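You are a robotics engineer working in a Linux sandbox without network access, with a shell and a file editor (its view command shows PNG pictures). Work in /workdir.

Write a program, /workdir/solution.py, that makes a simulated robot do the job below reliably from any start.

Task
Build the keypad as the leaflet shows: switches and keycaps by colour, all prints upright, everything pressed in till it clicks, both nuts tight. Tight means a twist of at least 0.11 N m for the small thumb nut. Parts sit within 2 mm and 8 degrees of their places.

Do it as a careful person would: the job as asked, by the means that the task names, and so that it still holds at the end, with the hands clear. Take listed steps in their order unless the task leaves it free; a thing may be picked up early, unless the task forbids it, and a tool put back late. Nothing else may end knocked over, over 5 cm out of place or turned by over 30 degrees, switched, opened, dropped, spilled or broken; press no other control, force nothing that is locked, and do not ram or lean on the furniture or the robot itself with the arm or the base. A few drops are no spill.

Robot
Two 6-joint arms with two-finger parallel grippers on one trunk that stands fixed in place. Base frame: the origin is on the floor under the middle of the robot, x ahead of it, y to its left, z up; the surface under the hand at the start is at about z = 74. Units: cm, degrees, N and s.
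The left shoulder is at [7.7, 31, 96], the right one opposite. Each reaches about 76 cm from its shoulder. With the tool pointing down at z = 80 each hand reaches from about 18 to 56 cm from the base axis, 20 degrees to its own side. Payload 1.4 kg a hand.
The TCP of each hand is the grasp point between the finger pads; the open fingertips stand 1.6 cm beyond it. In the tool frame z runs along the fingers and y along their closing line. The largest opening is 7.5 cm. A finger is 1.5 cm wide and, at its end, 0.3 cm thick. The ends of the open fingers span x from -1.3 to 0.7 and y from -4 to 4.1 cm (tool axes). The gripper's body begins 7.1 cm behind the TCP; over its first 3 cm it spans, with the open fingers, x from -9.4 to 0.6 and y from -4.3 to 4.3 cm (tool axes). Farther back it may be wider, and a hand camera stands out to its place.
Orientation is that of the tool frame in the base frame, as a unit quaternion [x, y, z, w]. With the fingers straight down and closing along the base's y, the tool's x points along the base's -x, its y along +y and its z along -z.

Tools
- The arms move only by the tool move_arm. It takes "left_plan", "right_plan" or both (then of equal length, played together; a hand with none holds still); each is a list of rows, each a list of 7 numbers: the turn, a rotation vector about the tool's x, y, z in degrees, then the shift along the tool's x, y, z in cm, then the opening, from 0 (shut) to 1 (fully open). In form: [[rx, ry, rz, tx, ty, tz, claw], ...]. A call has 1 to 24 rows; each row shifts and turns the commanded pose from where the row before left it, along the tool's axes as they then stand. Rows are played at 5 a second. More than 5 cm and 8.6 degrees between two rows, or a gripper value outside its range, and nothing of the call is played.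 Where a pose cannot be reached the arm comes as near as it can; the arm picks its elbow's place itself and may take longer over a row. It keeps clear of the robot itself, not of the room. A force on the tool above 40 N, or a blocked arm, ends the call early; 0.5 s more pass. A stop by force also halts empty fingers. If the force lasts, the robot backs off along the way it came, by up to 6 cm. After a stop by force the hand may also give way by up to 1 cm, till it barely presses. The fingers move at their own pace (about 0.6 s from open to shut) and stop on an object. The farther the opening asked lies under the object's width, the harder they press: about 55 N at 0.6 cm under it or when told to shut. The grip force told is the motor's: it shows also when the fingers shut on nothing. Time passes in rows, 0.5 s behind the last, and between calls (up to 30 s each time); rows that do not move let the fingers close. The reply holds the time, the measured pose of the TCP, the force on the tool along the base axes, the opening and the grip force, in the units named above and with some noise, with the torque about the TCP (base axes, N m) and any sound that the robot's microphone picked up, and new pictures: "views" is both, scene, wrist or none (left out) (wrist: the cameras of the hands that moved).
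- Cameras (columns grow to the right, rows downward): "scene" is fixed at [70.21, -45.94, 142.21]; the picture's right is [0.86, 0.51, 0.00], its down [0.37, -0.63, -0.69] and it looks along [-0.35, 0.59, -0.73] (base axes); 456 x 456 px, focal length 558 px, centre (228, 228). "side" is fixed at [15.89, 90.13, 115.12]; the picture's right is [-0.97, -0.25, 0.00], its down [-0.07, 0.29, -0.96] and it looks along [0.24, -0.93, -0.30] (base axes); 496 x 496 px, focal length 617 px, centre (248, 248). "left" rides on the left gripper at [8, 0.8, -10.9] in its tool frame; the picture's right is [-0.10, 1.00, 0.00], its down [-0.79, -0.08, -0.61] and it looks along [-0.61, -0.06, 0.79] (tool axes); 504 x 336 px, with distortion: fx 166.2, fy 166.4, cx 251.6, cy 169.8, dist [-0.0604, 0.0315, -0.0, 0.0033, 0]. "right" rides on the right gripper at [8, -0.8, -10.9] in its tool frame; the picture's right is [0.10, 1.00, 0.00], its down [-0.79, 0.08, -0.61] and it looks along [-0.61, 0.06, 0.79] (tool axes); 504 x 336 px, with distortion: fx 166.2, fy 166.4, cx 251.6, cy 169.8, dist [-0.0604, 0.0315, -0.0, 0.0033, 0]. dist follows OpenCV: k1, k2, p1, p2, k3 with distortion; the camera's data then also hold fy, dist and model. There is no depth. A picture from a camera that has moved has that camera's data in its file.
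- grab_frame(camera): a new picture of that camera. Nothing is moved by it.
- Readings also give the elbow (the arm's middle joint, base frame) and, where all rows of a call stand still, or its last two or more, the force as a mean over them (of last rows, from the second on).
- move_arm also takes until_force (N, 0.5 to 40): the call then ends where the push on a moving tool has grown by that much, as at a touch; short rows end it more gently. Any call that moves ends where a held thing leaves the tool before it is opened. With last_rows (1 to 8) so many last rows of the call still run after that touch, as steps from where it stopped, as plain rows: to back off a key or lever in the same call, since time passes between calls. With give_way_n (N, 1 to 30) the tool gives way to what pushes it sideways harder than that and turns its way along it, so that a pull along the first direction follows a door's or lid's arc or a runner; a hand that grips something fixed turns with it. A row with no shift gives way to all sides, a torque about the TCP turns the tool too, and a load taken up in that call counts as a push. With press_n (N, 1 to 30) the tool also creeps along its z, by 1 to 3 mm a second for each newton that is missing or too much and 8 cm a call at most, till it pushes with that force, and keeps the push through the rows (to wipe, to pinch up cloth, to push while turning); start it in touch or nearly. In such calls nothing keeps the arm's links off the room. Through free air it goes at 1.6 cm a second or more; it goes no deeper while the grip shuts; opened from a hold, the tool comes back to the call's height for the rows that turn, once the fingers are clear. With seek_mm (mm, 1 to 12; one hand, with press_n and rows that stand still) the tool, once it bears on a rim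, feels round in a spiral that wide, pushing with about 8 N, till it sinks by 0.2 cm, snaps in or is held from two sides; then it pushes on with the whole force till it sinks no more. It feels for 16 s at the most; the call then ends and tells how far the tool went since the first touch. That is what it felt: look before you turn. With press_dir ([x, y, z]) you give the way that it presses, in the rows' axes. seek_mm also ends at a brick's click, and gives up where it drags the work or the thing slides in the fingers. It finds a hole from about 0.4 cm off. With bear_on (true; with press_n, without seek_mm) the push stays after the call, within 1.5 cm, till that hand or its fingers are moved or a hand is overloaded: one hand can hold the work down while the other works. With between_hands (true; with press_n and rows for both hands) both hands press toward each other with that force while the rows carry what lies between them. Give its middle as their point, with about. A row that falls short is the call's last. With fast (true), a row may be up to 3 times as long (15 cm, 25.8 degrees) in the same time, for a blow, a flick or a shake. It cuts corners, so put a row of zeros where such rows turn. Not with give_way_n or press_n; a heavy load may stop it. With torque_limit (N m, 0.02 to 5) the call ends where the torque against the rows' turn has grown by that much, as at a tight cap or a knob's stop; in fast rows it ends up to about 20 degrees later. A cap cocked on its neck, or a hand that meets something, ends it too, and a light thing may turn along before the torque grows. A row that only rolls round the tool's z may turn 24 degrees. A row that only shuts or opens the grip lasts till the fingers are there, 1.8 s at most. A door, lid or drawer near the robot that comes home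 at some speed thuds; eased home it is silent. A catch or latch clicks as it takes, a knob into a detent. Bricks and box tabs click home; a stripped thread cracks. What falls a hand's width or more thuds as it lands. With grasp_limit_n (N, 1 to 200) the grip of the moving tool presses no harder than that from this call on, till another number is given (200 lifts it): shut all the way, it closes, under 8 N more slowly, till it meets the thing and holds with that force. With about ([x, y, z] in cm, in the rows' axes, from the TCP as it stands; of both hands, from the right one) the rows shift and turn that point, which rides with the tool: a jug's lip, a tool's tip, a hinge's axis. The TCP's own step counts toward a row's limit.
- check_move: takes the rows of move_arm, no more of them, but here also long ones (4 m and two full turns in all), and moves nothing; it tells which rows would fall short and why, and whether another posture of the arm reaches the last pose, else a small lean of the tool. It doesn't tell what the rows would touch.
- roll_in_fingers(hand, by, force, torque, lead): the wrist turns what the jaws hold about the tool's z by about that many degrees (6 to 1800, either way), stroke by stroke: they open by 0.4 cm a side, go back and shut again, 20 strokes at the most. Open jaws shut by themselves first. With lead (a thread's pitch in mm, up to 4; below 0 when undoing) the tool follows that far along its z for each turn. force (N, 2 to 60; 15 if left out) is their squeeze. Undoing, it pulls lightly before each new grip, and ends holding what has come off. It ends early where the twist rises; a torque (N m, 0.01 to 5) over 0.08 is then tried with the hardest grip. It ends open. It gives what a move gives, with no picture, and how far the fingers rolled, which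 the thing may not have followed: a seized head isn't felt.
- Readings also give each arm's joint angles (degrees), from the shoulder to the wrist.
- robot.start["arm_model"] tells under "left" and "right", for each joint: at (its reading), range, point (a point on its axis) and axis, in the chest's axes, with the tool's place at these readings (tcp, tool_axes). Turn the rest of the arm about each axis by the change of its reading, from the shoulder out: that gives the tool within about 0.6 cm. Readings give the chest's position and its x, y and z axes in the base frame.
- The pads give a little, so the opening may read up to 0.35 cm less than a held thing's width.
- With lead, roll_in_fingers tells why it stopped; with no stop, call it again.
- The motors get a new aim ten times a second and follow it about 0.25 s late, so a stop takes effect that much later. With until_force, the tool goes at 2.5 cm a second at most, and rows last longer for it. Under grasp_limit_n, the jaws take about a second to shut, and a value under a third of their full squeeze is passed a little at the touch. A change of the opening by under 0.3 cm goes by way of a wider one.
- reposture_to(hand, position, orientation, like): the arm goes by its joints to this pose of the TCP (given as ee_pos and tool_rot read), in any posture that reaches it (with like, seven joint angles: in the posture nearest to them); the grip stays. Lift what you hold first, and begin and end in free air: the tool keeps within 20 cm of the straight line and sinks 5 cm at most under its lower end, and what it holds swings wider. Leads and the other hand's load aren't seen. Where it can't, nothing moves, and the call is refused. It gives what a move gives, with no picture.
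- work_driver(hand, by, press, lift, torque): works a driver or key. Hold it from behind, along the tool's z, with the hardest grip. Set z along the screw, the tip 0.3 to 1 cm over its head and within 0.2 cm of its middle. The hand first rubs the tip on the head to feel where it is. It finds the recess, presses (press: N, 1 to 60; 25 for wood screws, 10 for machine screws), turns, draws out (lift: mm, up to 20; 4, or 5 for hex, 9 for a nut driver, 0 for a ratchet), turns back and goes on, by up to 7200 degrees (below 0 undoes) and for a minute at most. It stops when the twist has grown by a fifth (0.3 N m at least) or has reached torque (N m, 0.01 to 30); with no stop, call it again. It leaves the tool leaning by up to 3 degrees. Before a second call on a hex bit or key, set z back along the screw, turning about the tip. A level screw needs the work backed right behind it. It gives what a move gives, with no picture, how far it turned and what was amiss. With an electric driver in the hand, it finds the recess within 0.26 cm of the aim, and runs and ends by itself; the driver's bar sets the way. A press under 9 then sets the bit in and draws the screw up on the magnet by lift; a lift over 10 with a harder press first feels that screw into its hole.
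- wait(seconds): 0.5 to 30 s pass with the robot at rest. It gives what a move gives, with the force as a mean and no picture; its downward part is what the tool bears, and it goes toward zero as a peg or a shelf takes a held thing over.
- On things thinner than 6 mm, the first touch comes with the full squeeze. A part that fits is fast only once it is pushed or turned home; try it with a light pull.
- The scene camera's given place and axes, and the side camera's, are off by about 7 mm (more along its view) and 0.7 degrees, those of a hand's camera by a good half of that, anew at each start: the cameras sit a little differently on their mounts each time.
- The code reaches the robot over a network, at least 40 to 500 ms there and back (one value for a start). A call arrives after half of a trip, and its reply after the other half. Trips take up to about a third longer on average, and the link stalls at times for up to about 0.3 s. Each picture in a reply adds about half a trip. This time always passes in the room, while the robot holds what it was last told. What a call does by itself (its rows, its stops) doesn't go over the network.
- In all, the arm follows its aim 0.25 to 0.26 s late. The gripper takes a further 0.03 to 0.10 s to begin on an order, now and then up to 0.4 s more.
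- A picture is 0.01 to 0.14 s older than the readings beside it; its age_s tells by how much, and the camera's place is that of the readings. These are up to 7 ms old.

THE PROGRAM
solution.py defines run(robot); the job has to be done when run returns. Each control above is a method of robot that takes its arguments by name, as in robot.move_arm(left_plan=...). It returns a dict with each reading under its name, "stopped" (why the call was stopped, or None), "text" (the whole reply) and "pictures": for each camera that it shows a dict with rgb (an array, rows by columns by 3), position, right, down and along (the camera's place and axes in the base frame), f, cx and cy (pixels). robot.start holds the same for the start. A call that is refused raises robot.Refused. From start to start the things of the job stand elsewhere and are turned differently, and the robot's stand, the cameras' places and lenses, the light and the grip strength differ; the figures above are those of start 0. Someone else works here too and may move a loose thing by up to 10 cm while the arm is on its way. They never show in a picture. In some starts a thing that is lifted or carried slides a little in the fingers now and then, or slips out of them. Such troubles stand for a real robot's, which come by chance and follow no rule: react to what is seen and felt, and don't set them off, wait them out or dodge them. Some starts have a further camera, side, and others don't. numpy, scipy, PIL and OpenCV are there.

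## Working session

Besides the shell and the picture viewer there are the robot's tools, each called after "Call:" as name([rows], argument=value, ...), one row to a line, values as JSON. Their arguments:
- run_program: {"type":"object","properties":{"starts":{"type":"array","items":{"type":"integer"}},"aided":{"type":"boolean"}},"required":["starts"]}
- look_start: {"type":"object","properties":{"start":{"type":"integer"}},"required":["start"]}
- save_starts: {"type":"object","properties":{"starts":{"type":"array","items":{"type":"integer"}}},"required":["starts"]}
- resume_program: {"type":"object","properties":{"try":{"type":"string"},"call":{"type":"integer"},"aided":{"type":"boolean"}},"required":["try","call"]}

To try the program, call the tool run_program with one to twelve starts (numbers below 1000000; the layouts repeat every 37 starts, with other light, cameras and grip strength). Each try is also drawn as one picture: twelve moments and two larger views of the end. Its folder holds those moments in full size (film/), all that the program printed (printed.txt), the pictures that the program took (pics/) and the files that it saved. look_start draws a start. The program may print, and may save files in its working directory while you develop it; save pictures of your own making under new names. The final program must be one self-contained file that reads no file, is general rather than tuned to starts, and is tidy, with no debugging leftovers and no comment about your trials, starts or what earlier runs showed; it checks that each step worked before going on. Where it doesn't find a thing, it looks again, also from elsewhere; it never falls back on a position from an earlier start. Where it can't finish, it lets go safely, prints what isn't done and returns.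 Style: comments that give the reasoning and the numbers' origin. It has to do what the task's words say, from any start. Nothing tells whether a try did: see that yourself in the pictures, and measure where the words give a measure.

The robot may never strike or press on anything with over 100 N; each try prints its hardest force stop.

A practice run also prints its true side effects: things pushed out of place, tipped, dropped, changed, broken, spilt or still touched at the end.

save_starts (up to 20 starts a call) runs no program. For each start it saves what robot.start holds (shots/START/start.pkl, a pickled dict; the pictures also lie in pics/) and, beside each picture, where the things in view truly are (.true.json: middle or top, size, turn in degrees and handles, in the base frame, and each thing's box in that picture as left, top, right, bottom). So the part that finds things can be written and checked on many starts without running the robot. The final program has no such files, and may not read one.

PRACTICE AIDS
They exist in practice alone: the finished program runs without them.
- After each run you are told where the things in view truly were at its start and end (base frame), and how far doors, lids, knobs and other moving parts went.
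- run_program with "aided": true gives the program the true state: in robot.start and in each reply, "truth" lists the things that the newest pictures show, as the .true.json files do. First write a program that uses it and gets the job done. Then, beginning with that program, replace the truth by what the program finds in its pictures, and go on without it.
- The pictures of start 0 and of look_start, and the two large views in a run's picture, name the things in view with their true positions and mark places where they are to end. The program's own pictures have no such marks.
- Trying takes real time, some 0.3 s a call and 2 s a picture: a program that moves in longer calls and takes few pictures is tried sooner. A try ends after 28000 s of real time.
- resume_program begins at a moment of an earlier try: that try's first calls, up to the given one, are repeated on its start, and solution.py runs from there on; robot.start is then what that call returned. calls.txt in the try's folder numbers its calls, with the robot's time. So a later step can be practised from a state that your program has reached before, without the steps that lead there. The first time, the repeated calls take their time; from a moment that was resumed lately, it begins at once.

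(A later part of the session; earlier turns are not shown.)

```bash
cd /workdir; cat src/f_world.py src/fa_find.py src/fb_terrain.py
```

```text
# ---------------------------------------------------------------- what is where

UPRIGHT = np.array([0.002, 0.002, 1.0, 3.0, 3.0, 0.01])     # spread of a thing that stands on the table
ROUND = UPRIGHT * [1, 1, 0.001, 1, 1, 1]                    # of one whose turn does not show
ANYHOW = np.array([0.3, 0.3, 1.0, 3.0, 3.0, 1.5])           # and of one that may lie on something
SLIP = np.r_[np.full(3, 0.003), np.full(3, 0.07)]           # what the arm's model leaves unexplained


class Thing:
    """A part, the keypad, or a mere spot of colour. `first` is its pose before the newest sightings."""

    def __init__(self, kind, pose, colour=None, spread=None):
        self.kind, self.colour, self.shape = kind, colour, SHAPES.get(kind)
        self.name = f'{colour} {kind}' if kind in ('switch', 'cap') else kind
        self.spread = np.array(spread) if spread else {'board': ANYHOW, 'plate': ANYHOW, 'nut': ROUND, 'knob': ROUND}.get(kind, UPRIGHT)
        self.pose = self.first = pose
        self.votes = np.zeros(len(self.turns()))    # what the pictures say for each of its turns
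        self.sure, self.failures = False, []        # seen from near; the grasps that went wrong

    def turns(self):
        """The poses that differ from its own by the print alone."""
        step = {'cap': 90, 'display': 180, 'controller': 180}.get(self.kind, 360)
        return [self.pose * Pose(R=about_z(yaw)) for yaw in range(0, 360, step)]

    @property
    def upright(self):
        return self.turns()[np.argmax(self.votes)]


def lever(offset):
    """Carries a nudge about one point over to a point that far from it."""
    x, y, z = offset
    A = np.eye(6)
    A[3:, :3] = [[0, z, -y], [-z, 0, x], [y, -x, 0]]
    return A


def both(R):
    return np.kron(np.eye(2), R)


class Sighting:
    """A thing's pose as one picture tells it, kept in the camera's axes. info and pull are the
    curvature and the slope of the picture's evidence at that pose."""

    def __init__(self, shot, thing, pose, info, pull=np.zeros(6)):
        self.shot, self.thing, self.pose = shot, thing, shot.pose.inv() * pose
        B = both(shot.pose.R)
        info, pull = B.T @ info @ B, B.T @ pull
        # A thing that is a little bigger than thought looks like one that is a little nearer.
        ray = np.r_[0, 0, 0, self.pose.p]
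        share = info @ ray / (ray @ info @ ray + (0.002 if thing.kind in LONG_PARTS else 0.03) ** -2)
        self.info, self.pull = info - np.outer(share, info @ ray), pull - share * (ray @ pull)


class Map:
    """The arms' errors and the things' poses, estimated together (an iterated Kalman filter).
    The things are the marks by which the arms are calibrated, better with every picture."""

    def __init__(self, arms):
        self.arms, self.things = arms, []
        self.covariance = block_diag(*[block for arm in arms
                                       for block in (np.diag(Arm.SPREAD ** 2), arm.mount_covariance)])
        self.first = {arm: arm.errors.copy() for arm in arms}

    def places(self, shots=()):
        ends = np.cumsum([27] * len(self.arms) + [6] * (len(self.things) + len(shots)))
        return {key: np.arange(a, b) for key, a, b in zip([*self.arms, *self.things, *shots], [0, *ends], ends)}

    def add(self, thing):
        thing.first = thing.pose
        self.things.append(thing)
        self.covariance = block_diag(self.covariance, np.diag(thing.spread ** 2))

    def drop(self, thing):
        if thing in self.things:
            index = self.places()[thing]
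            self.covariance = np.delete(np.delete(self.covariance, index, 0), index, 1)
            self.things.remove(thing)

    def loosen(self, key, spread):
        """Allow that a thing has moved by about so much since it was last seen."""
        index = self.places()[key]
        self.covariance[index, index] += np.square(spread)

    def adjust(self, sightings, rounds=3, keep=False):
        """Move all estimates to agree with the sightings. keep: count these as known from now on."""
        shots = list(dict.fromkeys(s.shot for s in sightings))
        at, known = self.places(shots), len(self.covariance)
        prior = block_diag(np.linalg.inv(self.covariance), *[np.diag(SLIP ** -2)] * len(shots))
        for k in range(rounds):
            H, rates = prior.copy(), {shot: shot.locate() for shot in shots}
            g = prior @ np.concatenate([self.first[arm] - arm.errors for arm in self.arms]
                                       + [t.first.minus(t.pose) for t in self.things] + [-s.slip for s in shots])
            for s in sightings:
                J = both(s.shot.pose.R.T) @ np.c_[np.eye(6), -lever(s.thing.pose.p - s.shot.pose.p) @ rates[s.shot]]
                miss = s.pose.minus(s.shot.pose.inv() * s.thing.pose)
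                misfit = max(0.0, miss @ s.info @ miss + 2 * miss @ s.pull)
                weight = 1 / (1 + misfit / (20 * 4 ** (rounds - 1 - k)))      # false sightings fade out
                index = np.r_[at[s.thing], at[s.shot.arm], at[s.shot]]
                H[np.ix_(index, index)] += weight * J.T @ s.info @ J
                g[index] += weight * J.T @ (s.info @ miss + s.pull)
            step = np.linalg.solve(H, g)
            for arm in self.arms:
                arm.errors += step[at[arm]]
            for thing in self.things:
                thing.pose = thing.pose.nudged(step[at[thing]])
            for shot in shots:
                shot.slip = shot.slip + step[at[shot]]
        for shot in shots:
            shot.locate()
        if keep:
            self.covariance = np.linalg.inv(H)[:known, :known]
            self.first = {arm: arm.errors.copy() for arm in self.arms}
            for thing in self.things:
                thing.first = thing.pose


# ---------------------------------------------------------------- a first calibration, by spots of colour

def table_colour(shots):
    """The table's colour to one camera: the commonest colour in the middle of the work space."""
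    grid = np.array([(x, y, TABLE) for x in np.arange(30, 56, 0.7) for y in np.arange(-18, 22, 0.7)])
    colours = np.log(5 + np.vstack([sample(cv2.blur(shot.rgb, (3, 3)), pixels[None])[0][shot.clear(pixels, 3)]
                                    for shot in shots for pixels in [shot.project(grid)]]).clip(0))
    centre = np.median(colours, 0)
    for radius in (0.15, 0.1, 0.07):
        off = colours - centre
        centre = np.median(colours[np.linalg.norm(off - 0.7 * off.mean(1, keepdims=True), axis=1) < radius], 0)
    return np.exp(centre) - 5


def tints(colours):
    """Two numbers for hue and saturation and one for brightness, of colours that were divided
    by the table's. The 0.15 keeps the grain of dark things from counting as colour."""
    r, g, b = np.moveaxis(np.maximum(colours, 0), -1, 0)
    level = (r + g + b) / 3 + 0.15
    return np.stack([(r - g) / 2 ** 0.5 / level, (r + g - 2 * b) / 6 ** 0.5 / level, np.log(level / 1.15)], -1)


def spots(shot):
    """(pixel, hue) of the small coloured patches that stand alone on the table."""
    tint = tints(cv2.GaussianBlur(shot.colours, (0, 0), 0.8))
    strength = np.hypot(tint[..., 0], tint[..., 1])
    found = []
    for outline in cv2.findContours((strength > 0.2).astype(np.uint8), cv2.RETR_EXTERNAL, cv2.CHAIN_APPROX_NONE)[0]:
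        outline = outline[:, 0].astype(float)
        if not 12 < len(outline) < 150 or not shot.clear(outline, 2.5).all():
            continue
        middle = cv2.convexHull(outline.astype(np.float32))
        moments = cv2.moments(middle)
        middle = np.array([moments['m10'], moments['m01']]) / max(moments['m00'], 1e-6)
        sides = cv2.minAreaRect(shot.on_level(outline, SPOT_HEIGHT)[:, :2].astype(np.float32))[1]
        around = sample(tint, (middle + 1.9 * (outline - middle))[None])[0]
        on_table = (np.hypot(around[:, 0], around[:, 1]) < 0.08) & (abs(around[:, 2] + 0.1) < 0.35)
        if 1.2 < min(sides) and max(sides) < 3.6 and on_table.mean() > 0.6 and shot.rays(middle)[0, 2] < -0.55:
            hue = sample(tint, (middle + 0.6 * (outline - middle))[None])[0, :, :2].mean(0)
            found.append((middle, unit(hue)))
    return found


SPOT_HEIGHT = TABLE + 0.55


def calibrate(arms, shots):
    """Bring the arms' errors down to a few millimetres, by matching spots from picture to picture."""
    world, sightings = Map(arms), []
    seen = {shot: spots(shot) for shot in shots}

    def match(shot, slack):
        shot.locate()
        if not seen[shot]:
            return []
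        pixels, hues = map(np.array, zip(*seen[shot]))
        places, marks = shot.on_level(pixels, SPOT_HEIGHT), list(world.things)
        offsets = np.array([m.pose.p for m in marks]).reshape(1, -1, 3) - places[:, None]
        offsets[hues @ np.array([m.colour for m in marks]).reshape(-1, 2).T < 0.95] = 99
        # An arm that is 6 degrees off shifts all spots alike, by up to 3 cm: the pairs vote on that shift.
        shifts = np.vstack([np.zeros(3), offsets[np.linalg.norm(offsets, axis=2) < slack]])
        apart = np.linalg.norm(offsets - shifts[:, None, None], axis=3)
        votes = np.exp(-apart.min(2, initial=9) ** 2).sum(1) - 0.15 * np.linalg.norm(shifts, axis=1)
        found = []
        for place, hue, distances in zip(places, hues, apart[np.argmax(votes)]):
            if distances.min(initial=9) < 0.6 + 0.2 * slack:
                mark = marks[np.argmin(distances)]
            else:
                mark = Thing('spot', Pose(place + shifts[np.argmax(votes)]), hue, [1, 1, 1, 5, 5, 0.15])
                world.add(mark)
            ray = place - shot.pose.p
            across = (np.eye(3) - np.outer(unit(ray), unit(ray))) / (0.004 * norm(ray)) ** 2
            found.append(Sighting(shot, mark, Pose(place), block_diag(np.zeros((3, 3)), across)))
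        return found

    for shot in shots:
        sightings += match(shot, 6.0)
        world.adjust(sightings)
    for mark in list(world.things):
        world.drop(mark)
    sightings = [s for shot in shots for s in match(shot, 1.0)]
    world.adjust(sightings)
    for mark in list(world.things):
        world.drop(mark)
    return world


# ---------------------------------------------------------------- finding the parts

CELL = 0.15                                     # cm per pixel of a top view
CORNER, CELLS = np.array([12.0, -45.0]), (440, 600)     # it covers all that either hand can reach


def fuse(shots, points, sharpness=6):
    """The colours at an array of points, as a mean that favours near and steep views, and its weight."""
    total, weights = np.zeros(points.shape, np.float32), np.full(points.shape[:2], 1e-12, np.float32)
    for shot in shots:
        seen = shot.pose.inv()(points).astype(np.float32)
        pixels = shot.pixels(seen)
        height = shot.pose.p[2] - points[..., 2]
        nearness = np.sum(seen * seen, -1) ** -0.5
        weight = shot.clear(pixels, 2.5) * (seen[..., 2] > 3) * (height * nearness) ** sharpness * (20 * nearness) ** 2
        total += sample(shot.colours, pixels) * weight[..., None]
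        weights += weight
    return total / weights[..., None], weights


def top_view(shots, z):
    cells = np.moveaxis(np.indices(CELLS), 0, -1)
    colours, weights = fuse(shots, np.dstack([CORNER + CELL * cells, np.full(CELLS, z)]))
    colours[weights < 0.003] = 1
    return colours


def best_views(shots, pose, shape, n):
    """The n pictures that show most of a thing, most finely."""
    corners = pose(shape.corners())

    def worth(shot):
        seen = shot.pose.inv()(corners)
        clear = shot.clear(shot.pixels(seen), 2) & (seen[:, 2] > 3)
        return clear.mean() ** 3 * (shot.pose.p[2] - pose.p[2]) / norm(shot.pose.p - pose.p) ** 2.5
    worths = [worth(shot) for shot in shots]
    return [shots[k] for k in np.argsort(worths)[::-1][:n] if worths[k] > 0.15 * max(worths)]


def peaks(scores, least, apart, n):
    """(score, cell) of the n highest local maxima."""
    top = (scores > least) & (scores == ndimage.maximum_filter(scores, int(apart / CELL)))
    return sorted(zip(scores[top], map(tuple, np.argwhere(top))), reverse=True)[:n]


def oblongs(view):
    """Poses of the clearest outlines of the keypad's size in a top view, each either way round.
    Edges count by the square of their complex direction, so clutter sums to nothing."""
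    smooth = cv2.GaussianBlur(np.log(view.clip(0.02) + 0.15), (0, 0), 1.0)
    slopes = np.gradient(smooth, axis=0) + 1j * np.gradient(smooth, axis=1)
    edges = np.sum(slopes ** 2, 2) / (np.sum(abs(slopes) ** 2, 2) + 0.03 ** 2)
    edges = fft.fft2(ndimage.gaussian_filter(edges, 1.3).astype(np.complex64))
    outline = mark(rectangle(0, 0, 0, LENGTH + 0.4, WIDTH)).samples
    yaws, scores = np.arange(0, 180, 3), []
    for yaw in yaws:
        template = np.zeros(CELLS, np.complex64)
        cells = np.round(outline[:, :3] @ about_z(yaw).T / CELL).astype(int)
        template[cells[:, 0], cells[:, 1]] = -(outline[:, 3:6] @ about_z(yaw).T @ [1, 1j, 0]) ** 2 / len(cells)
        scores.append(fft.ifft2(edges * np.conj(fft.fft2(template))).real)
    best = np.argmax(scores, 0)
    return [standing(*CORNER + CELL * np.array(cell), yaws[best[cell]] + flip)
            for _, cell in peaks(np.max(scores, 0), 0.15, 3.0, 10) for flip in (0, 180)]


def greenness(view, pose):
    """The part of a long part's face that is green in a top view."""
    points = pose([(x, y, 0) for x in np.arange(-7, 7.1, 0.5) for y in (-2, -1, 0, 1, 2)])
    tint = tints(sample(view, ((points[None, :, :2] - CORNER) / CELL)[..., ::-1]))[0]
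    return np.mean(tint[:, 0] < -0.08)


def stud_glint(shots, pose):
    """How much brighter than the dark floor the base's two studs are in the pictures."""
    points = pose([[(x + dx, y, z) for z in (2.0, 2.4, 2.8, 3.1)] for x, y in STUDS for dx in (-0.1, 0.1, -0.8 * np.sign(x))])
    level = np.log(fuse(shots, points, 2)[0].sum(2) + 0.1).mean(1).reshape(2, 3)
    return float(np.mean(level[:, :2].max(1) - level[:, 2]))


def find_long(shots, thing, taken):
    """The pose of the base, the board or the plate (None if it does not show).
    The top view is sharp at one height only, so the heights of a rest and of the table are tried."""
    loose = thing.spread is ANYHOW
    best = (0.5, None)
    for z in (TABLE + 1.5, TABLE + 0.5):
        view = top_view(shots, z)
        for guess in oblongs(view):
            if any(norm((guess.p - other.p)[:2]) < 3 for other in taken) \
                    or (greenness(view, guess) > 0.7) != (thing.colour == 'green'):
                continue
            guess = guess.raised((z - TABLE - 0.4) * loose)
            views = best_views(shots, guess, thing.shape, 4)
            fit = Fit(views, thing.shape, guess, [0.15, 0.15, 0.1, 1, 1, 0.7] if loose else [0.004, 0.004, 0.1, 1, 1, 0.05], 9)
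            fit = Fit(views, thing.shape, fit.pose, [0.1, 0.1, 0.1, 1, 1, 0.5] if loose else [0.004, 0.004, 0.1, 1, 1, 0.05], 4.5)
            if fit.pose.tilt < 30 and -0.5 < fit.pose.p[2] - TABLE < (2.5 if loose else 0.5) and fit.count > 40:
                score = fit.share + (0.5 * np.clip(stud_glint(views, fit.pose), -0.3, 0.3) if thing.colour == 'black' else 0)
                best = max(best, (score, fit.pose), key=lambda found: found[0])
        if best[0] > 0.65:
            break
    return best[1]


def likeness(tint, colour):
    """1 where a tint is that of a paint; toward 0 elsewhere. Gloss and shade change the
    saturation and the brightness much, the hue little."""
    wanted = tints(np.array(PAINT[colour]))
    strength, off = norm(wanted[:2]), tint - wanted
    along, across = (off[..., :2] @ about_z(np.degrees(np.arctan2(*wanted[1::-1])))[:2, :2]).T
    dark = wanted[2] < -0.7
    return np.exp(-(along.T / (0.04 + 0.06 * dark + 0.35 * strength)) ** 2 - (across.T / (0.035 + 0.06 * dark + 0.08 * strength)) ** 2
                  - (off[..., 2] / (0.22 if colour == 'white' else 0.4)) ** 2)


def ring_mean(image, inner, outer):
    reach = int(outer / CELL)
    distance = CELL * np.hypot(*np.mgrid[-reach:reach + 1, -reach:reach + 1])
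    ring = ((distance >= inner) & (distance <= outer)).astype(np.float32)
    return cv2.filter2D(image.astype(np.float32), -1, ring / ring.sum())


def patches(tint, kind, colour):
    """Places in a top view with a patch of a part's colour and size, and mostly table round it."""
    table = np.exp(-(np.hypot(tint[..., 0], tint[..., 1]) / 0.06) ** 2 - ((tint[..., 2] + 0.1) / 0.45) ** 4)
    own = likeness(tint, colour)
    size, inner, outer = (1.1, 2.2, 2.8) if kind in WINDOWS else (0.8, 1.3, 1.9)
    scores = (ring_mean(own, 0, size) - ring_mean(own, inner, outer)).clip(0) * ring_mean(table, inner, outer)
    return [(score, CORNER + CELL * np.array(cell)) for score, cell in peaks(scores, 0.06, 2.0, 6)]


def parting(shot, shape, pose):
    """How cleanly a shape's outline in a picture parts the colours within from those round it:
    1 if no colour occurs on both sides, 0 if they are the same. Also returns the tints within."""
    mask = np.zeros(shot.clearance.shape, np.uint8)
    for _, _, corners in shape.bodies:
        cv2.fillConvexPoly(mask, cv2.convexHull(np.round(16 * shot.project(pose(corners))).astype(np.int32)), 1, shift=4)
    grown = [cv2.dilate(mask, np.ones((n, n))) for n in (3, 9)]
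    sides = [np.flatnonzero(side & (shot.clearance > 1.5)) for side in (cv2.erode(mask, np.ones((3, 3))), grown[1] - grown[0])]
    if min(map(len, sides)) < 15:
        return 0.0, np.zeros((0, 3))
    sides = [tints(shot.rgb.reshape(-1, 3)[side[::1 + len(side) // 150]] / shot.arm.table_colour) for side in sides]
    own, other = ([np.exp(-np.sum(((a[:, None] - b) / [0.04, 0.04, 0.15]) ** 2, 2)).mean(1) for a, b in zip(sides, order)]
                  for order in (sides, sides[::-1]))
    return float(sum(np.mean(a / (a + b)) for a, b in zip(own, other)) - 1), sides[0]


FACE_STEP = 0.04        # cm per pixel of a straightened face


def face_match(shot, thing, pose):
    """How well a part's top in one picture correlates with its drawing, allowing a shift of 0.16 cm."""
    height, half, drawing = face(thing.kind, thing.colour)
    nx, ny = (np.array(half) / FACE_STEP).astype(int) + 4
    x, y = np.meshgrid(FACE_STEP * np.arange(-nx, nx + 1), FACE_STEP * np.arange(-ny, ny + 1))
    pixels = shot.project(pose(np.dstack([x, y, np.full(x.shape, height)])))
    if not shot.clear(pixels[4:-4, 4:-4], 0.5).all():
        return None
    canvas = np.full(x.shape, np.mean(PAINT[thing.colour]), np.float32)
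    for outline, paint in drawing:
        corners = np.round((outline[:, :2] / FACE_STEP + [nx, ny]) * 16).astype(np.int32)
        cv2.fillPoly(canvas, [corners], float(np.mean(PAINT[paint])), shift=4)
    # The lens blurs by about a pixel: stretch that as the view is stretched.
    spread = np.linalg.inv(np.stack([pixels[ny, nx + 1] - pixels[ny, nx], pixels[ny + 1, nx] - pixels[ny, nx]], 1))
    offsets = np.moveaxis(np.mgrid[-10:11, -10:11][::-1], 0, -1) @ np.linalg.inv(spread).T
    blur = np.exp(-0.5 * np.sum(offsets ** 2, -1) / 0.85 ** 2).astype(np.float32)
    canvas = cv2.filter2D(canvas, -1, blur / blur.sum(), borderType=cv2.BORDER_REPLICATE)
    seen = sample(shot.rgb, pixels).mean(2)
    return float(cv2.matchTemplate(seen, canvas[4:-4, 4:-4], cv2.TM_CCOEFF_NORMED).max())


def vote(shot, thing, turns):
    """Add a picture's evidence on which way a print points: the log likelihood of each correlation,
    weighted more than by the number of pixels, as blur misleads in far pictures."""
    matches = [face_match(shot, thing, pose) for pose in turns] if len(turns) > 1 else [None]
    if None not in matches:
        ray = shot.pose.p - turns[0].p
        pixels = shot.focal[0] ** 2 * (ray @ turns[0].R[:, 2]) / norm(ray) ** 3
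        thing.votes -= (pixels / 100) ** 1.5 * np.log(1 - np.clip(matches, 0, 0.97) ** 2)


# Edge share times face match that a part of each kind reaches as a rule.
USUAL = {'nut': 0.85, 'display': 0.72, 'controller': 0.57, 'switch': 0.65, 'cap': 0.88, 'knob': 0.7}
SYMMETRY = {'cap': 90, 'switch': 90, 'display': 180, 'controller': 180, 'nut': 0, 'knob': 0}     # of the outline


def identify(shots, place):
    """(score, thing): the small part that best explains the pictures at a place. 1 is a usual score."""
    views = best_views(shots, Pose(place), SHAPES['cap'], 3)
    ring = np.array([circle(*place + 1.1 * UP, r) for r in (0.45, 0.6)])
    tint = tints(np.median(fuse(views, ring)[0].reshape(-1, 3), 0))
    fitting = {colour: likeness(tint, colour) for _, colour in SMALL_PARTS}
    best = (0.0, None)
    for kind, colour in dict.fromkeys(SMALL_PARTS):
        if fitting[colour] < 0.15 * max(fitting.values()):
            continue
        thing, period = Thing(kind, Pose(), colour), SYMMETRY[kind]
        fit = max((Fit(views, thing.shape, Pose(place, about_z(yaw)), [1e-3, 1e-3, 0.3 if period else 1e-3, 0.4, 0.4, 0.03], 4.5)
                   for yaw in range(0, period or 1, 30)), key=lambda fit: fit.count)
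        thing.pose = standing(*fit.pose.p[:2], fit.pose.yaw, place[2])
        match = max(np.mean([m for shot in views for m in [face_match(shot, thing, pose)] if m is not None] or [0])
                    for pose in thing.turns())
        score = fit.share * match / USUAL[kind] / (0.8 if colour == 'white' else 1) \
            * (fitting[colour] / max(fitting.values())) ** 0.2
        best = max(best, (score, thing), key=lambda found: found[0])
    return best


def find_small(shots, wanted, known):
    """(score, thing) for all that looks like one of the wanted (kind, colour), best first."""
    tint = tints(top_view(shots, TABLE + 1.1))
    candidates = sorted((patch for kind, colour in dict.fromkeys(wanted) for patch in patches(tint, kind, colour)),
                        key=lambda patch: -patch[0])
    taken, found = [thing.pose.p[:2] for thing in known if thing.kind in SYMMETRY], []
    covered = joined(thing.shape.at(thing.pose) for thing in known if thing.kind not in SYMMETRY)
    for _, place in candidates:
        if all(norm(place - other) > 1.2 for other in taken) \
                and not covered.hides(np.array([[*place, TABLE]]), np.array([*place, TABLE + 20]))[0]:
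            taken.append(place)
            found.append(identify(shots, np.r_[place, TABLE]))
    return sorted((f for f in found if f[1] and (f[1].kind, f[1].colour) in wanted), key=lambda f: -f[0])


# ---------------------------------------------------------------- room for the hands

class Terrain:
    """An upper bound on the height of all that stands on the table, known or not.
    A point is free when some picture shows the bare table, or a known thing, behind it."""

    STEP = 0.4
    LEVELS = TABLE + np.array([0, 0.7, 1.4, 2.2, 3, 4, 5.5, 7, 9, 11])
    TALL = TABLE + 25

    def __init__(self):
        x, y = (np.arange(a, a + n * CELL, self.STEP) for a, n in zip(CORNER, CELLS))
        self.points = np.stack(np.meshgrid(x, y, self.LEVELS, indexing='ij'), -1).astype(np.float32)
        self.votes = np.zeros(self.points.shape[:3], np.float32)
        self.bound = self.likely = self.roof = np.full(self.votes.shape[:2], TABLE + 9)

    def carve(self, shot, things):
        """Let a picture vote. Shaded white passes for the table at times, so it takes a fifth of the
        votes to free a point. What lies behind a known thing gets no vote."""
        tint = tints(cv2.blur(shot.colours, (3, 3)))
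        bare = (np.hypot(tint[..., 0], tint[..., 1]) < 0.05) & (abs(tint[..., 2] + 0.15) < 0.3)
        floor = np.where(bare, TABLE, self.TALL).astype(np.float32)     # per pixel: down to where its ray is free
        for corners in sorted((t.pose(c) for t in things for _, _, c in t.shape.bodies), key=lambda c: c[:, 2].max()):
            if shot.pose.inv()(corners)[:, 2].min() > 2:
                outline = cv2.convexHull(np.round(shot.project(corners)).astype(np.int32))
                cv2.fillConvexPoly(floor, outline, corners[:, 2].max())
                cv2.polylines(floor, [outline], True, corners[:, 2].max(), 3)
        floor = cv2.dilate(floor, np.ones((3, 3)))
        seen = (self.points - shot.pose.p.astype(np.float32)) @ shot.pose.R.astype(np.float32)
        near = (seen[..., 2] > 2) & (np.linalg.norm(seen, axis=3) < 2.6 * (shot.pose.p[2] - self.points[..., 2]))
        u, v = np.clip(np.round(shot.pixels(seen[near])), 0, np.array(floor.shape[::-1]) - 1).astype(int).T
        vote = 4.0 * (floor[v, u] <= self.points[near][:, 2] + 0.01) - (floor[v, u] == self.TALL)
        self.votes[near] += vote * (shot.clearance[v, u] > 4)
        carved = np.where(self.votes > 0, self.LEVELS, self.TALL).min(2)
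        # Short of the table's near edge there is only the robot, which keeps clear of itself.
        self.edge = self.points[np.argmax(np.mean(carved == TABLE, 1) > 0.2), 0, 0, 0]
        self.bound = np.where(self.points[..., 0, 0] < self.edge + 1.5, TABLE, carved)
        # Nothing is ever seen behind the leaflet, which leans back: a slope of 58 degrees stands for it.
        inward = self.STEP * ndimage.distance_transform_edt(self.bound > TABLE + 1.5)
        self.likely = np.minimum(self.bound, TABLE + 2 + 1.6 * inward)
        self.roof = ndimage.maximum_filter(np.maximum(self.likely, np.minimum(self.bound, TABLE + 11)), 13)

    def cells(self, points):
        cells = np.clip(np.round((points[..., :2] - CORNER) / self.STEP), 0, np.array(self.bound.shape) - 1)
        return tuple(np.moveaxis(cells.astype(int), -1, 0))

    def depths(self, points):
        """How far each point lies under the bound, and under the likely height."""
        return self.bound[self.cells(points)] - points[:, 2], self.likely[self.cells(points)] - points[:, 2]

    def free(self, things):
        """How far each cell is from all that is not bare table."""
        taken = ((self.bound > TABLE) | (self.points[..., 0, 0] < self.edge + 2)).astype(np.uint8)
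        for thing in things:
            rows, columns = self.cells(thing.pose(thing.shape.corners()))
            cv2.fillConvexPoly(taken, cv2.convexHull(np.c_[columns, rows].astype(np.int32)), 1)
        return self.STEP * ndimage.distance_transform_edt(taken == 0)

    def crowded(self, place):
        """Do tall things stand round a place? Then what looks like a part there may be a bit of them."""
        return np.mean(self.bound[self.cells(circle(*place, 2.4))] > TABLE + 3.5) > 0.3

    def lift(self, points):
        """How far these points of a hand have to rise to pass over everything, with a margin of 2.5 cm
        to the sides and 1.2 cm below. Nothing but the leaflets is taller than 11 cm."""
        return max(0, np.max(self.roof[self.cells(points)] + 1.2 - points[:, 2]))
```

```bash
cd /workdir; cat src/g_plan.py src/h_bench.py
```

```text
# ---------------------------------------------------------------- choosing a grasp

# Where the jaws take a part. x, y, tips: the place of the fingertips in its frame, high enough to clear
# the plate. length, width: what the jaws span along its x and y. step: degrees between the ways
# they may close on it. side: how far they are tipped about its x.
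Handle = namedtuple('Handle', 'tips length width step x y side', defaults=(0, 0, 0))
# symmetry: the least turn that makes no difference. rim, seat: the height of its foot above the table
# when it just misses its place, and when it is in. play: by how much it may be off and still go in.
Spec = namedtuple('Spec', 'handle symmetry rim seat play')
SPECS = {'board': Spec(Handle(-0.17, 16.8, 5.6, 180), 360, 3.25, 1.77, 0.10),
         'plate': Spec(Handle(0.0, 16.8, 5.6, 180), 360, 3.25, 2.0, 0.10),
         'nut': Spec(Handle(0.25, 1.6, 1.6, 30), 30, 3.32, 2.9, 0.06),
         'display': Spec(Handle(0.75, 3.9, 1.85, 90), 360, 2.42, 1.97, 0.07),
         'controller': Spec(Handle(0.75, 3.4, 1.75, 90), 360, 2.42, 1.97, 0.06),
         'switch': Spec(Handle(0.6, 1.55, 1.55, 90), 90, 2.42, 1.97, 0.09),
         'cap': Spec(Handle(0.2, 1.8, 1.8, 90), 360, 3.29, 3.1, 0.08),       # its key gives way under a tap
         'knob': Spec(Handle(0.6, 1.95, 1.95, 30), 30, 3.93, 2.9, 0.10)}
LEANS = (0, 8, -8, 16, -16, 24, -24, 32, -32, 39)       # at more than that the hand meets the table
HOVER = 2.5             # the hand looks from so far above a grasp
SPARE, RELEASE = 1.4, 0.9       # it opens so much wider than a part to take it, and to let it go


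def handles(kind):
    """A small part is held by its middle, a long one also off it. Where that is out of reach, the board
    can be lifted by a shaft and the plate with the jaws tipped, which is good for carrying only."""
    middle = SPECS[kind].handle
    if kind == 'board':
        return [middle._replace(x=x) for x in (0, -4, 4)] + [Handle(0.85, 0.6, 0.6, 30, x, y) for x, y in SHAFTS]
    if kind == 'plate':
        return [middle._replace(x=x, side=side) for x in (0, -4, 4) for side in (0, -8, 8, -16, 16)]
    return [middle]


def hand_points(opening):
    """Points on the fingers, the gripper's body (from the task) and the camera, in tool axes."""
    outline = np.vstack([np.linspace(a, b, 4, endpoint=False) for a, b in zip(FINGER, FINGER[1:])])
    outline = np.vstack([outline, outline[outline[:, 0] < 0] + [0, 0.25, 0], outline * [1, 0, 1]])
    body = [(x, y, -7.1) for x in np.linspace(-9.4, 0.6, 8) for y in np.linspace(-4.3, 4.3, 7)]
    camera = [(x, y, -9.0) for x in (4, 6, 8, 10) for y in (-2.5, 0, 2.5)]
    return np.vstack([finger(outline, opening, -1), finger(outline, opening, 1), body, camera])


def gap(points, shape):
    """The least distance from the points to a shape's bodies (a lower bound; below 0 inside)."""
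    return min(((points @ normals.T - offsets).max(1).min() for normals, offsets, _ in shape.bodies), default=9.0)


class Grasp:
    """A way to hold a part by a handle: the jaws are turned by `heading` about the part's upright,
    and lean by `lean` about their closing line. `tool` is their pose in the part's frame."""

    def __init__(self, arm, handle, heading, lean):
        self.arm, self.handle, self.heading, self.lean = arm, handle, heading, lean
        self.key, self.rough = (arm, handle, lean, heading), bool(handle.y or handle.side)
        self.width = handle.width if heading % 180 == 0 else handle.length
        self.opening = min(FULL_OPENING, self.width + SPARE)
        R = about_x(handle.side) @ about_z(heading) @ about_y(-lean) @ DOWN
        # The tip's middle is at tool x = 0.15; a lean brings one of its corners, 0.55 off, down.
        # With the jaws tipped, the higher finger still has to reach the part's foot.
        height = handle.tips + abs(np.sin(np.radians([lean, handle.side]))) @ [0.55, -self.width / 2]
        self.tool = Pose([handle.x, handle.y, height] - R @ [0.15, 0, TIP], R)

    def shortfall(self, pose):
        """By how much the table keeps the fingers off their place, with the part at a pose."""
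        return max(0, TABLE - (pose * self.tool)(hand_points(self.width + 0.5))[:, 2].min())

    def at(self, pose):
        return (pose * self.tool).raised(self.shortfall(pose))

    def blind(self, pose):
        """Does the robot's body hide the part from the hand's camera?"""
        tool = pose * self.tool
        return SLAB.hides(tool.p[None], tool.raised(HOVER)(self.arm.mount.p))[0]


class Planner:
    """Weighs the ways to carry one part to its place, by a cost in which 1 is a slight drawback."""

    def __init__(self, bench, thing):
        self.bench, self.terrain, self.thing = bench, bench.terrain, thing
        self.others = [other for other in bench.world.things if other is not thing]
        self.spec, self.long = SPECS[thing.kind], thing.kind in LONG_PARTS
        self.verdicts, self.neighbours = {}, {}

    def around(self, pose):
        """The shape of the other things near a pose."""
        if pose not in self.neighbours:
            self.neighbours[pose] = joined(t.shape.hiding().at(t.pose) for t in self.others
                                           if norm(t.pose.p - pose.p) < 8 + 9 * self.long + 9 * (t.kind in LONG_PARTS))
        return self.neighbours[pose]

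    def strain(self, grasp, pose, spares=(SPARE,), room=0.15):
        """How awkward a grasp is with the part at a pose. spares: by how much the jaws get wider than
        the part. room: how far the hand is to stay from other things."""
        tool = grasp.at(pose)
        points = tool(np.vstack([hand_points(grasp.width + spare) for spare in spares]))
        bound, likely = self.terrain.depths(points[points[:, 2] > TABLE + 0.05])
        if likely.max() > 2:
            return np.inf
        read, joints = grasp.arm.solve(tool.raised(HOVER))
        if joints is None or abs(joints[5]) > 112 or joints[2] < 20:
            return np.inf
        body = body_room(read.raised(-HOVER))
        if body < -0.3:
            return np.inf
        # Each term: how far something falls below what is comfortable, in units of a slight drawback.
        lacks = [(60 - joints[2]) / 20, (abs(joints[5]) - 85) / 25, (1.0 - body) / 0.4, grasp.shortfall(pose) / 0.07,
                 (room - gap(points, self.around(pose))) / 0.1, (likely.max() - 1) / 0.4, (min(bound.max(), 5) - 1) / 2.5]
        return np.sum(np.maximum(lacks, 0) ** 2) + 25 * np.mean(bound > 0) + 3 * grasp.blind(pose)

    def allowed(self, grasp, pose):
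        key = grasp, pose
        if key not in self.verdicts:
            tool = grasp.at(pose)
            self.verdicts[key] = grasp.arm.solve(tool)[0] and self.bench.allows(grasp.arm, tool.raised(HOVER), tool)
        return self.verdicts[key]

    def options(self, pose, placing):
        """(cost, grasp) of all that reaches the part at a pose, the cheapest first. A lean costs, above all
        in placing, as it flattens the camera's view and lets the wrist give way. The keys stand too close
        for a finger between them, so there the jaws close across the row."""
        found, margins = [], ((0, RELEASE), 0.15 if self.long else 0.3) if placing else ()
        for arm, handle, lean in product(self.bench.arms, handles(self.thing.kind), LEANS):
            for heading in range(0, 360, 180 if placing and self.thing.kind in ('switch', 'cap') else handle.step):
                grasp = Grasp(arm, handle, heading, lean)
                if norm((pose(grasp.tool.p) - arm.shoulder)[:2]) < 56 + lean / 3 and not (placing and grasp.rough):
                    cost = self.strain(grasp, pose, *margins) + abs(handle.x) / 5 + abs(handle.side) / 8 \
                        + (1 if placing else 0.3) * ((lean / 20) ** 2 + abs(lean) / 40)
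                    found.append((cost + 2 * self.thing.failures.count(grasp.key), grasp))
        return sorted((option for option in found if option[0] < np.inf), key=lambda option: option[0])

    def spots(self, *arms):
        """(cost, pose) of places to set the part down, handy for these arms. There is seldom room
        for a long part on the table, but it can lie across the keypad, above all the small ones."""
        places = self.terrain.points[::4, ::4, 0].reshape(-1, 3).astype(float)
        cost = sum(((np.hypot(*(places - arm.shoulder)[:, :2].T) - 38) / 6) ** 2 for arm in arms) \
            + (np.maximum(0, 32 - places[:, 0]) / 4) ** 2 + (np.maximum(0, abs(places[:, 1]) - 22) / 4) ** 2
        size = np.array([self.spec.handle.length, self.spec.handle.width, 0]) / 2
        outline = size * [(x, y, 0) for x in np.linspace(-1, 1, 13) for y in (-1, 0, 1)]
        found, free = [], self.terrain.free(self.others)
        for yaw in range(0, 360, 30):
            room = free[self.terrain.cells(places[:, None] + outline @ about_z(yaw).T)].min(1)
            total = cost + np.where(room > 0.5, (np.maximum(0, 2.6 - room) / 0.6) ** 2, np.inf)
            found += [(0.2 * total[k], standing(*places[k, :2], yaw)) for k in np.argsort(total)[:2] if total[k] < np.inf]
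        if self.long and self.bench.pad in self.others:
            for yaw in (70, 90, 110, 250, 270, 290):
                pose = self.bench.pad.pose * standing(0, 0, yaw, self.spec.seat - 0.1)
                found.append(((min(0, gap(pose.raised(0.2)(outline), self.around(pose))) / 0.1) ** 2, pose))
        return found

    def spot(self, grasp):
        """Where best to set the part down from a grasp."""
        spots = [(cost + self.strain(grasp, pose), pose) for cost, pose in self.spots(grasp.arm)]
        return next((pose for cost, pose in sorted(spots, key=lambda spot: spot[0])
                     if cost < np.inf and self.allowed(grasp, pose)), None)

    def detours(self, picks, places):
        """Plans in which the part is set down once and taken anew."""
        def best(options, spot):
            return sorted(((cost + self.strain(grasp, spot), grasp) for cost, grasp in options), key=lambda o: o[0])[:2]
        n = 40 if self.long else 5
        return [(cost + s + t, a, b, spot) for cost, spot in self.spots(picks[0][1].arm, places[0][1].arm)
                for (s, a), (t, b) in product(best(picks[:n], spot), best(places[:n], spot))]

    def plan(self, target):
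        """(grasp, pose, final): how to pick the part up, where to put it, and whether that is the target.
        The pose may differ from the target by a turn that the part's symmetry allows."""
        source = self.thing.upright
        picks, places = self.options(source, False), self.options(target, True)
        plans = [(s + t, a, b, None) for s, a in picks for t, b in places
                 if a.key[:3] == b.key[:3] and (a.heading - b.heading) % self.spec.symmetry == 0]
        extra = 5 if self.long else 2.5         # what a detour costs
        if picks and places and min([plan[0] for plan in plans] + [np.inf]) > picks[0][0] + places[0][0] + extra - 1:
            plans += [(cost + extra, *rest) for cost, *rest in self.detours(picks, places)]
        for cost, a, b, spot in sorted(plans, key=lambda plan: plan[0])[:60]:
            if cost < np.inf and self.allowed(a, source) and self.allowed(b, target) \
                    and (not spot or self.allowed(a, spot) and self.allowed(b, spot)):
                say('  plan', self.thing.name, 'cost', float(cost), a.arm.name, a.heading, a.lean, tuple(a.handle)[4:], 'direct' if not spot else ('via', ps(spot), b.arm.name, b.heading, b.lean, b.handle.x))  #D
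                return a, spot or target * Pose(R=about_z(b.heading - a.heading)), not spot
        self.thing.sure = False
        raise Trouble(f'no hand can bring the {self.thing.name} to its place')


# ---------------------------------------------------------------- moving about and looking

CRUISE = TABLE + 8.7    # with the TCP so high, a held part passes 2 cm over the finished keypad
# Where each hand first looks from: x, y toward its own side, z, roll and lean. The postures differ
# widely, so that the joints' errors can be told apart.
SURVEY = [(30, 26, 91, 0, 0), (44, 23, 90, 70, 0), (46, 12, 87, -80, 0), (41, 3, 87, 0, 0),
          (31, 5, 87, 75, 0), (36, 12, 86, -20, 24), (27, 15, 89, -60, 0)]


class Bench:
    """The two arms at the table, and what they know of it."""

    def __init__(self, robot):
        self.ear = Ear()
        self.arms = [Arm(robot, side, self.ear) for side in ('left', 'right')]
        self.terrain, self.world, self.busy = Terrain(), None, None
        self.pad = Thing('base', Pose(), 'black')       # it takes on the shape of all that is put on it
        self.wanted = [('board', 'green'), ('plate', 'white'), *SMALL_PARTS]    # the parts that lie about
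        self.clues, self.covered, self.decoys = [], [], []      # where things were lost, hidden or falsely found

    def travel(self, arm, goal, opening=None, load=np.zeros((0, 3))):
        """Go up, across and down to a pose. load: the corners of a held part, in tool axes.
        The way across goes by the joints, so it stays within reach."""
        if self.busy not in (None, arm):
            self.park(self.busy)
        self.busy = arm
        arm.rebase()
        if opening:
            arm.claw = opening / FULL_OPENING
        hand = np.vstack([hand_points(FULL_OPENING), load])

        def lift(pose):
            return max(0, min(max(CRUISE - pose.p[2], self.terrain.lift(pose(hand))), TABLE + 17 - pose.p[2]))
        first, last = (arm.reach(arm.leant(pose.raised(lift(pose)))) for pose in (arm.tool, goal))
        pace = np.array([10, 8, 10, 14, 14, 18]) * (0.55 if len(load) else 1)    # degrees a row; gently with a part
        path = np.linspace(first, last, 2 + int(np.max(abs(last - first) / pace)))
        for joints in path[1:-1]:
            told, J = arm.chain.forward(joints)
            joints[1] += lift(arm.corrected(told, joints)[0]) / J[5, 1]

        def out(pose):
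            """The robot keeps its hands off its body, but knows nothing of a long part in them."""
            return pose.moved([np.max(SLAB_FRONT + 2 - pose(load)[:, 0], initial=0), 0, 0])
        across, end = [out(arm.chain.forward(joints)[0]) for joints in path], arm.chain.forward(arm.reach(goal))[0]
        poses = [*between(arm.aim, out(arm.aim), 1), *between(out(arm.aim), across[0], 3.5), *across, across[-1],
                 *between(across[-1], out(end), 2.5), *between(out(end), end, 1)]
        if not arm.follow(poses, fast=True):
            raise Trouble(f'the {arm.name} arm was stopped on its way')

    def park(self, arm):
        self.busy = None
        self.travel(arm, Pose([24, 38 * arm.side, 94], DOWN), FULL_OPENING)
        self.busy = None

    def allows(self, arm, *poses):
        """Can an arm go through these poses, once the other is out of its way?"""
        if arm.allows(*poses):
            return True
        if self.busy in (None, arm):
            return False
        self.park(self.busy)
        return arm.allows(*poses)

    def survey(self):
        """Look over the table with both hands, calibrate them by that, and list what lies there."""
        for arm in self.arms:
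            self.park(arm)
        shots = []
        for arm in self.arms:
            for x, y, z, roll, lean in SURVEY:
                p = np.array([x, arm.side * y, z])
                R = about_z(arm.bearing(p)) @ about_y(-lean) @ about_z(arm.side * roll) @ DOWN
                with suppress(Trouble):
                    self.travel(arm, arm.leant(Pose(p, R)))
                shots.append(arm.shoot())
            own = shots[-len(SURVEY):]
            share = arm.find_mount(own)
            say('mount', arm.name, share)  #D
            arm.table_colour = table_colour(own)
            for shot in own:
                shot.locate()
                shot.mask_gripper()
        # The views of the middle go first, as they share the most spots.
        self.world = calibrate(self.arms, [shots[k + first] for first in (0, 7) for k in (3, 4, 5, 2, 1, 6, 0)])
        self.adopt(shots)
        self.update(shots)
        for thing in self.world.things:
            thing.sure &= thing.kind in LONG_PARTS or not self.terrain.crowded(thing.pose.p)

    def sight(self, shot, thing, reach, load):
        """The fit of a known thing in a picture, if it shows well there."""
        long = thing.kind in LONG_PARTS
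        seen = shot.pose.inv()(thing.pose.p)
        if norm(seen) > 2.8 * (shot.pose.p[2] - TABLE) or not (long or seen[2] > 3 and shot.clear(shot.pixels(seen), 0)):
            return None
        others = joined(t.shape.hiding().at(t.pose) for t in self.world.things if t is not thing
                        and norm(t.pose.p - thing.pose.p) < 5 + 9 * long + 9 * (t.kind in LONG_PARTS))
        fit = Fit([shot], thing.shape, thing.pose, np.minimum(thing.spread, [0.03, 0.03, 0.1, 0.4, 0.4, 0.2])
                  + [0.003, 0.003, 0, 0, 0, 0.05], reach, others + load + SLAB)
        if long: shot.long[thing.kind] = (round(fit.share, 2), fit.count)  #D
        return fit if fit.share > 0.45 and (fit.count > 40 if long else fit.in_view > 0.5) else None

    def update(self, shots, load=NOTHING):
        """Bring the map up to date with new pictures. Tells which things they show."""
        for shot in shots: shot.long = {}  #D
        for reach in (6, 2):
            fits = [(shot, thing, self.sight(shot, thing, reach, load)) for shot in shots for thing in self.world.things]
            fits = [(shot, thing, fit) for shot, thing, fit in fits if fit]
            self.world.adjust([Sighting(shot, thing, fit.pose, fit.info, fit.pull) for shot, thing, fit in fits],
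                              keep=reach == 2)
        for shot, thing, fit in fits:
            if fit.in_view > 0.9:
                vote(shot, thing, thing.turns())
        for shot in shots:
            self.terrain.carve(shot, self.world.things)
            keep(self, shot, fits)  #D
        return [thing for _, thing, _ in fits]

    def look(self, arm, thing=None, load=NOTHING):
        """Take a picture, above all of one thing. Returns it, and whether that thing is where it was."""
        shot = arm.shoot()
        for other in self.world.things:
            # Anything may have been nudged; the thing in question is to follow this picture alone.
            self.world.loosen(other, np.minimum(other.spread, [0.01, 0.01, 0.02, 0.15, 0.15, 0.05])
                              * (other.spread > 0.01) * (1 if other is thing else 0.1))
        shown = self.update([shot], load)
        arm.slip = shot.slip
        return shot, thing in shown

    def view(self, place, roll=0, height=CRUISE, thing=None):
        """Look at a place from above, with the nearer hand if it can."""
        for arm in sorted(self.arms, key=lambda arm: norm(place[:2] - arm.shoulder[:2])):
            outward = about_z(arm.bearing(np.r_[place[:2], 0]))
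            p = arm.shoulder + outward[:, 0] * np.clip(norm(place[:2] - arm.shoulder[:2]) - 4, 27, 54)
            pose = Pose([max(p[0], 28), p[1], height], outward @ about_z(roll) @ DOWN)
            with suppress(Trouble):
                pose = arm.leant(pose.raised(min(8, self.terrain.lift(pose(hand_points(FULL_OPENING))))))
                if self.allows(arm, pose):
                    self.travel(arm, pose, FULL_OPENING)
                    break
        return self.look(self.busy or self.arms[0], thing)

    def missing(self):
        missing = list(self.wanted)
        for thing in self.world.things:
            if thing is not self.pad:
                missing.remove((thing.kind, thing.colour))
        return missing

    def adopt(self, shots):
        """Add to the map what some new pictures show of the things that are missing."""
        long = [Thing(kind, Pose(), colour) for kind, colour in self.missing()[::-1] if kind in LONG_PARTS]
        for thing in long + [self.pad] * (self.pad not in self.world.things):
            pose = find_long(shots, thing, [t.pose for t in self.world.things if t.kind in LONG_PARTS
                                            and (t is not self.pad or len(shots) > 3)])
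            say('  adopt', thing.name, pose and ps(pose))  #D
            if pose:
                thing.pose = pose if thing is not self.pad else standing(*pose.p[:2], pose.yaw)
                thing.sure = True
                self.world.add(thing)
        small = [part for part in self.missing() if part[0] not in LONG_PARTS]
        for score, thing in find_small(shots, small, self.world.things) if small else ():
            decoy = any(name == thing.name and norm(p - thing.pose.p) < 1.5 for name, p in self.decoys)
            if score > (0.75 if decoy else 0.4) and (thing.kind, thing.colour) in self.missing():
                thing.sure = score > 0.8 and not (len(shots) < 3 and self.terrain.crowded(thing.pose.p))
                self.world.add(thing)
                if len(shots) < 14 or score < 0.8: say('  adopt', thing.name, ps(thing.pose), float(score))  #D
        if len(shots) == 14: say('  missing', self.missing())  #D

    def review(self, shots):
        """Go through pictures that the map has taken in already, for the things that are missing."""
        known = len(self.world.things)
        self.adopt(shots)
        for shot in shots:
            for thing in self.world.things[known:]:
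                vote(shot, thing, thing.turns())
            self.terrain.carve(shot, self.world.things)

    def confirm(self, thing, shot, shown):
        """Is the thing what and where it was taken to be? If not, the map is put right by this picture."""
        if shown and thing.kind not in LONG_PARTS:
            score, found = identify([shot], thing.pose.p)
            say('  identify', thing.name, '->', found and found.name, float(score), 'votes', thing.votes)  #D
            shown = score > 0.35 and (found.name == thing.name or score < 0.6)
        if not shown:
            say('  NOT THERE', thing.name, ps(thing.pose), shot.long)  #D
            self.world.drop(thing)
            self.clues.insert(0, thing.pose.p)
            self.decoys.append((thing.name, thing.pose.p))
            self.review([shot])
        thing.sure = shown or thing.sure and thing in self.world.things
        return thing in self.world.things and shown

    def search(self, place, turn=0):
        self.review([self.view(place, turn + roll, CRUISE + 3)[0] for roll in (-35, 35)])

    def find(self, kind, colour, near):
        """A thing of this kind, the nearest to a point. If none is known, look where things were last
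        seen, then over the whole table, and once more from other sides."""
        grid = [np.array([self.terrain.edge + x, y * side]) for side, ys in ((1, (8, 26)), (-1, (26, 8)))
                for y in ys for x in (10, 28, 42)[::1 if y == 8 else -1]]
        for place, turn in [*product(self.clues[:2] + self.covered, [0]), *product(grid, [0]), *product(grid, [50]), (None, 0)]:
            for _ in range(4):
                known = [t for t in self.world.things if t.kind == kind and (t is self.pad or t.colour == colour)]
                thing = min(known, key=lambda t: norm(t.pose.p - near) + 50 * (not t.sure), default=None)
                if thing and (thing.sure or self.confirm(thing, *self.view(thing.pose.p, thing=thing))):
                    return thing
            if place is not None:
                say('  search', kind, colour, place, turn)  #D
                self.search(place, turn)
        raise Failure(f'the {colour} {kind} is nowhere to be seen')
```

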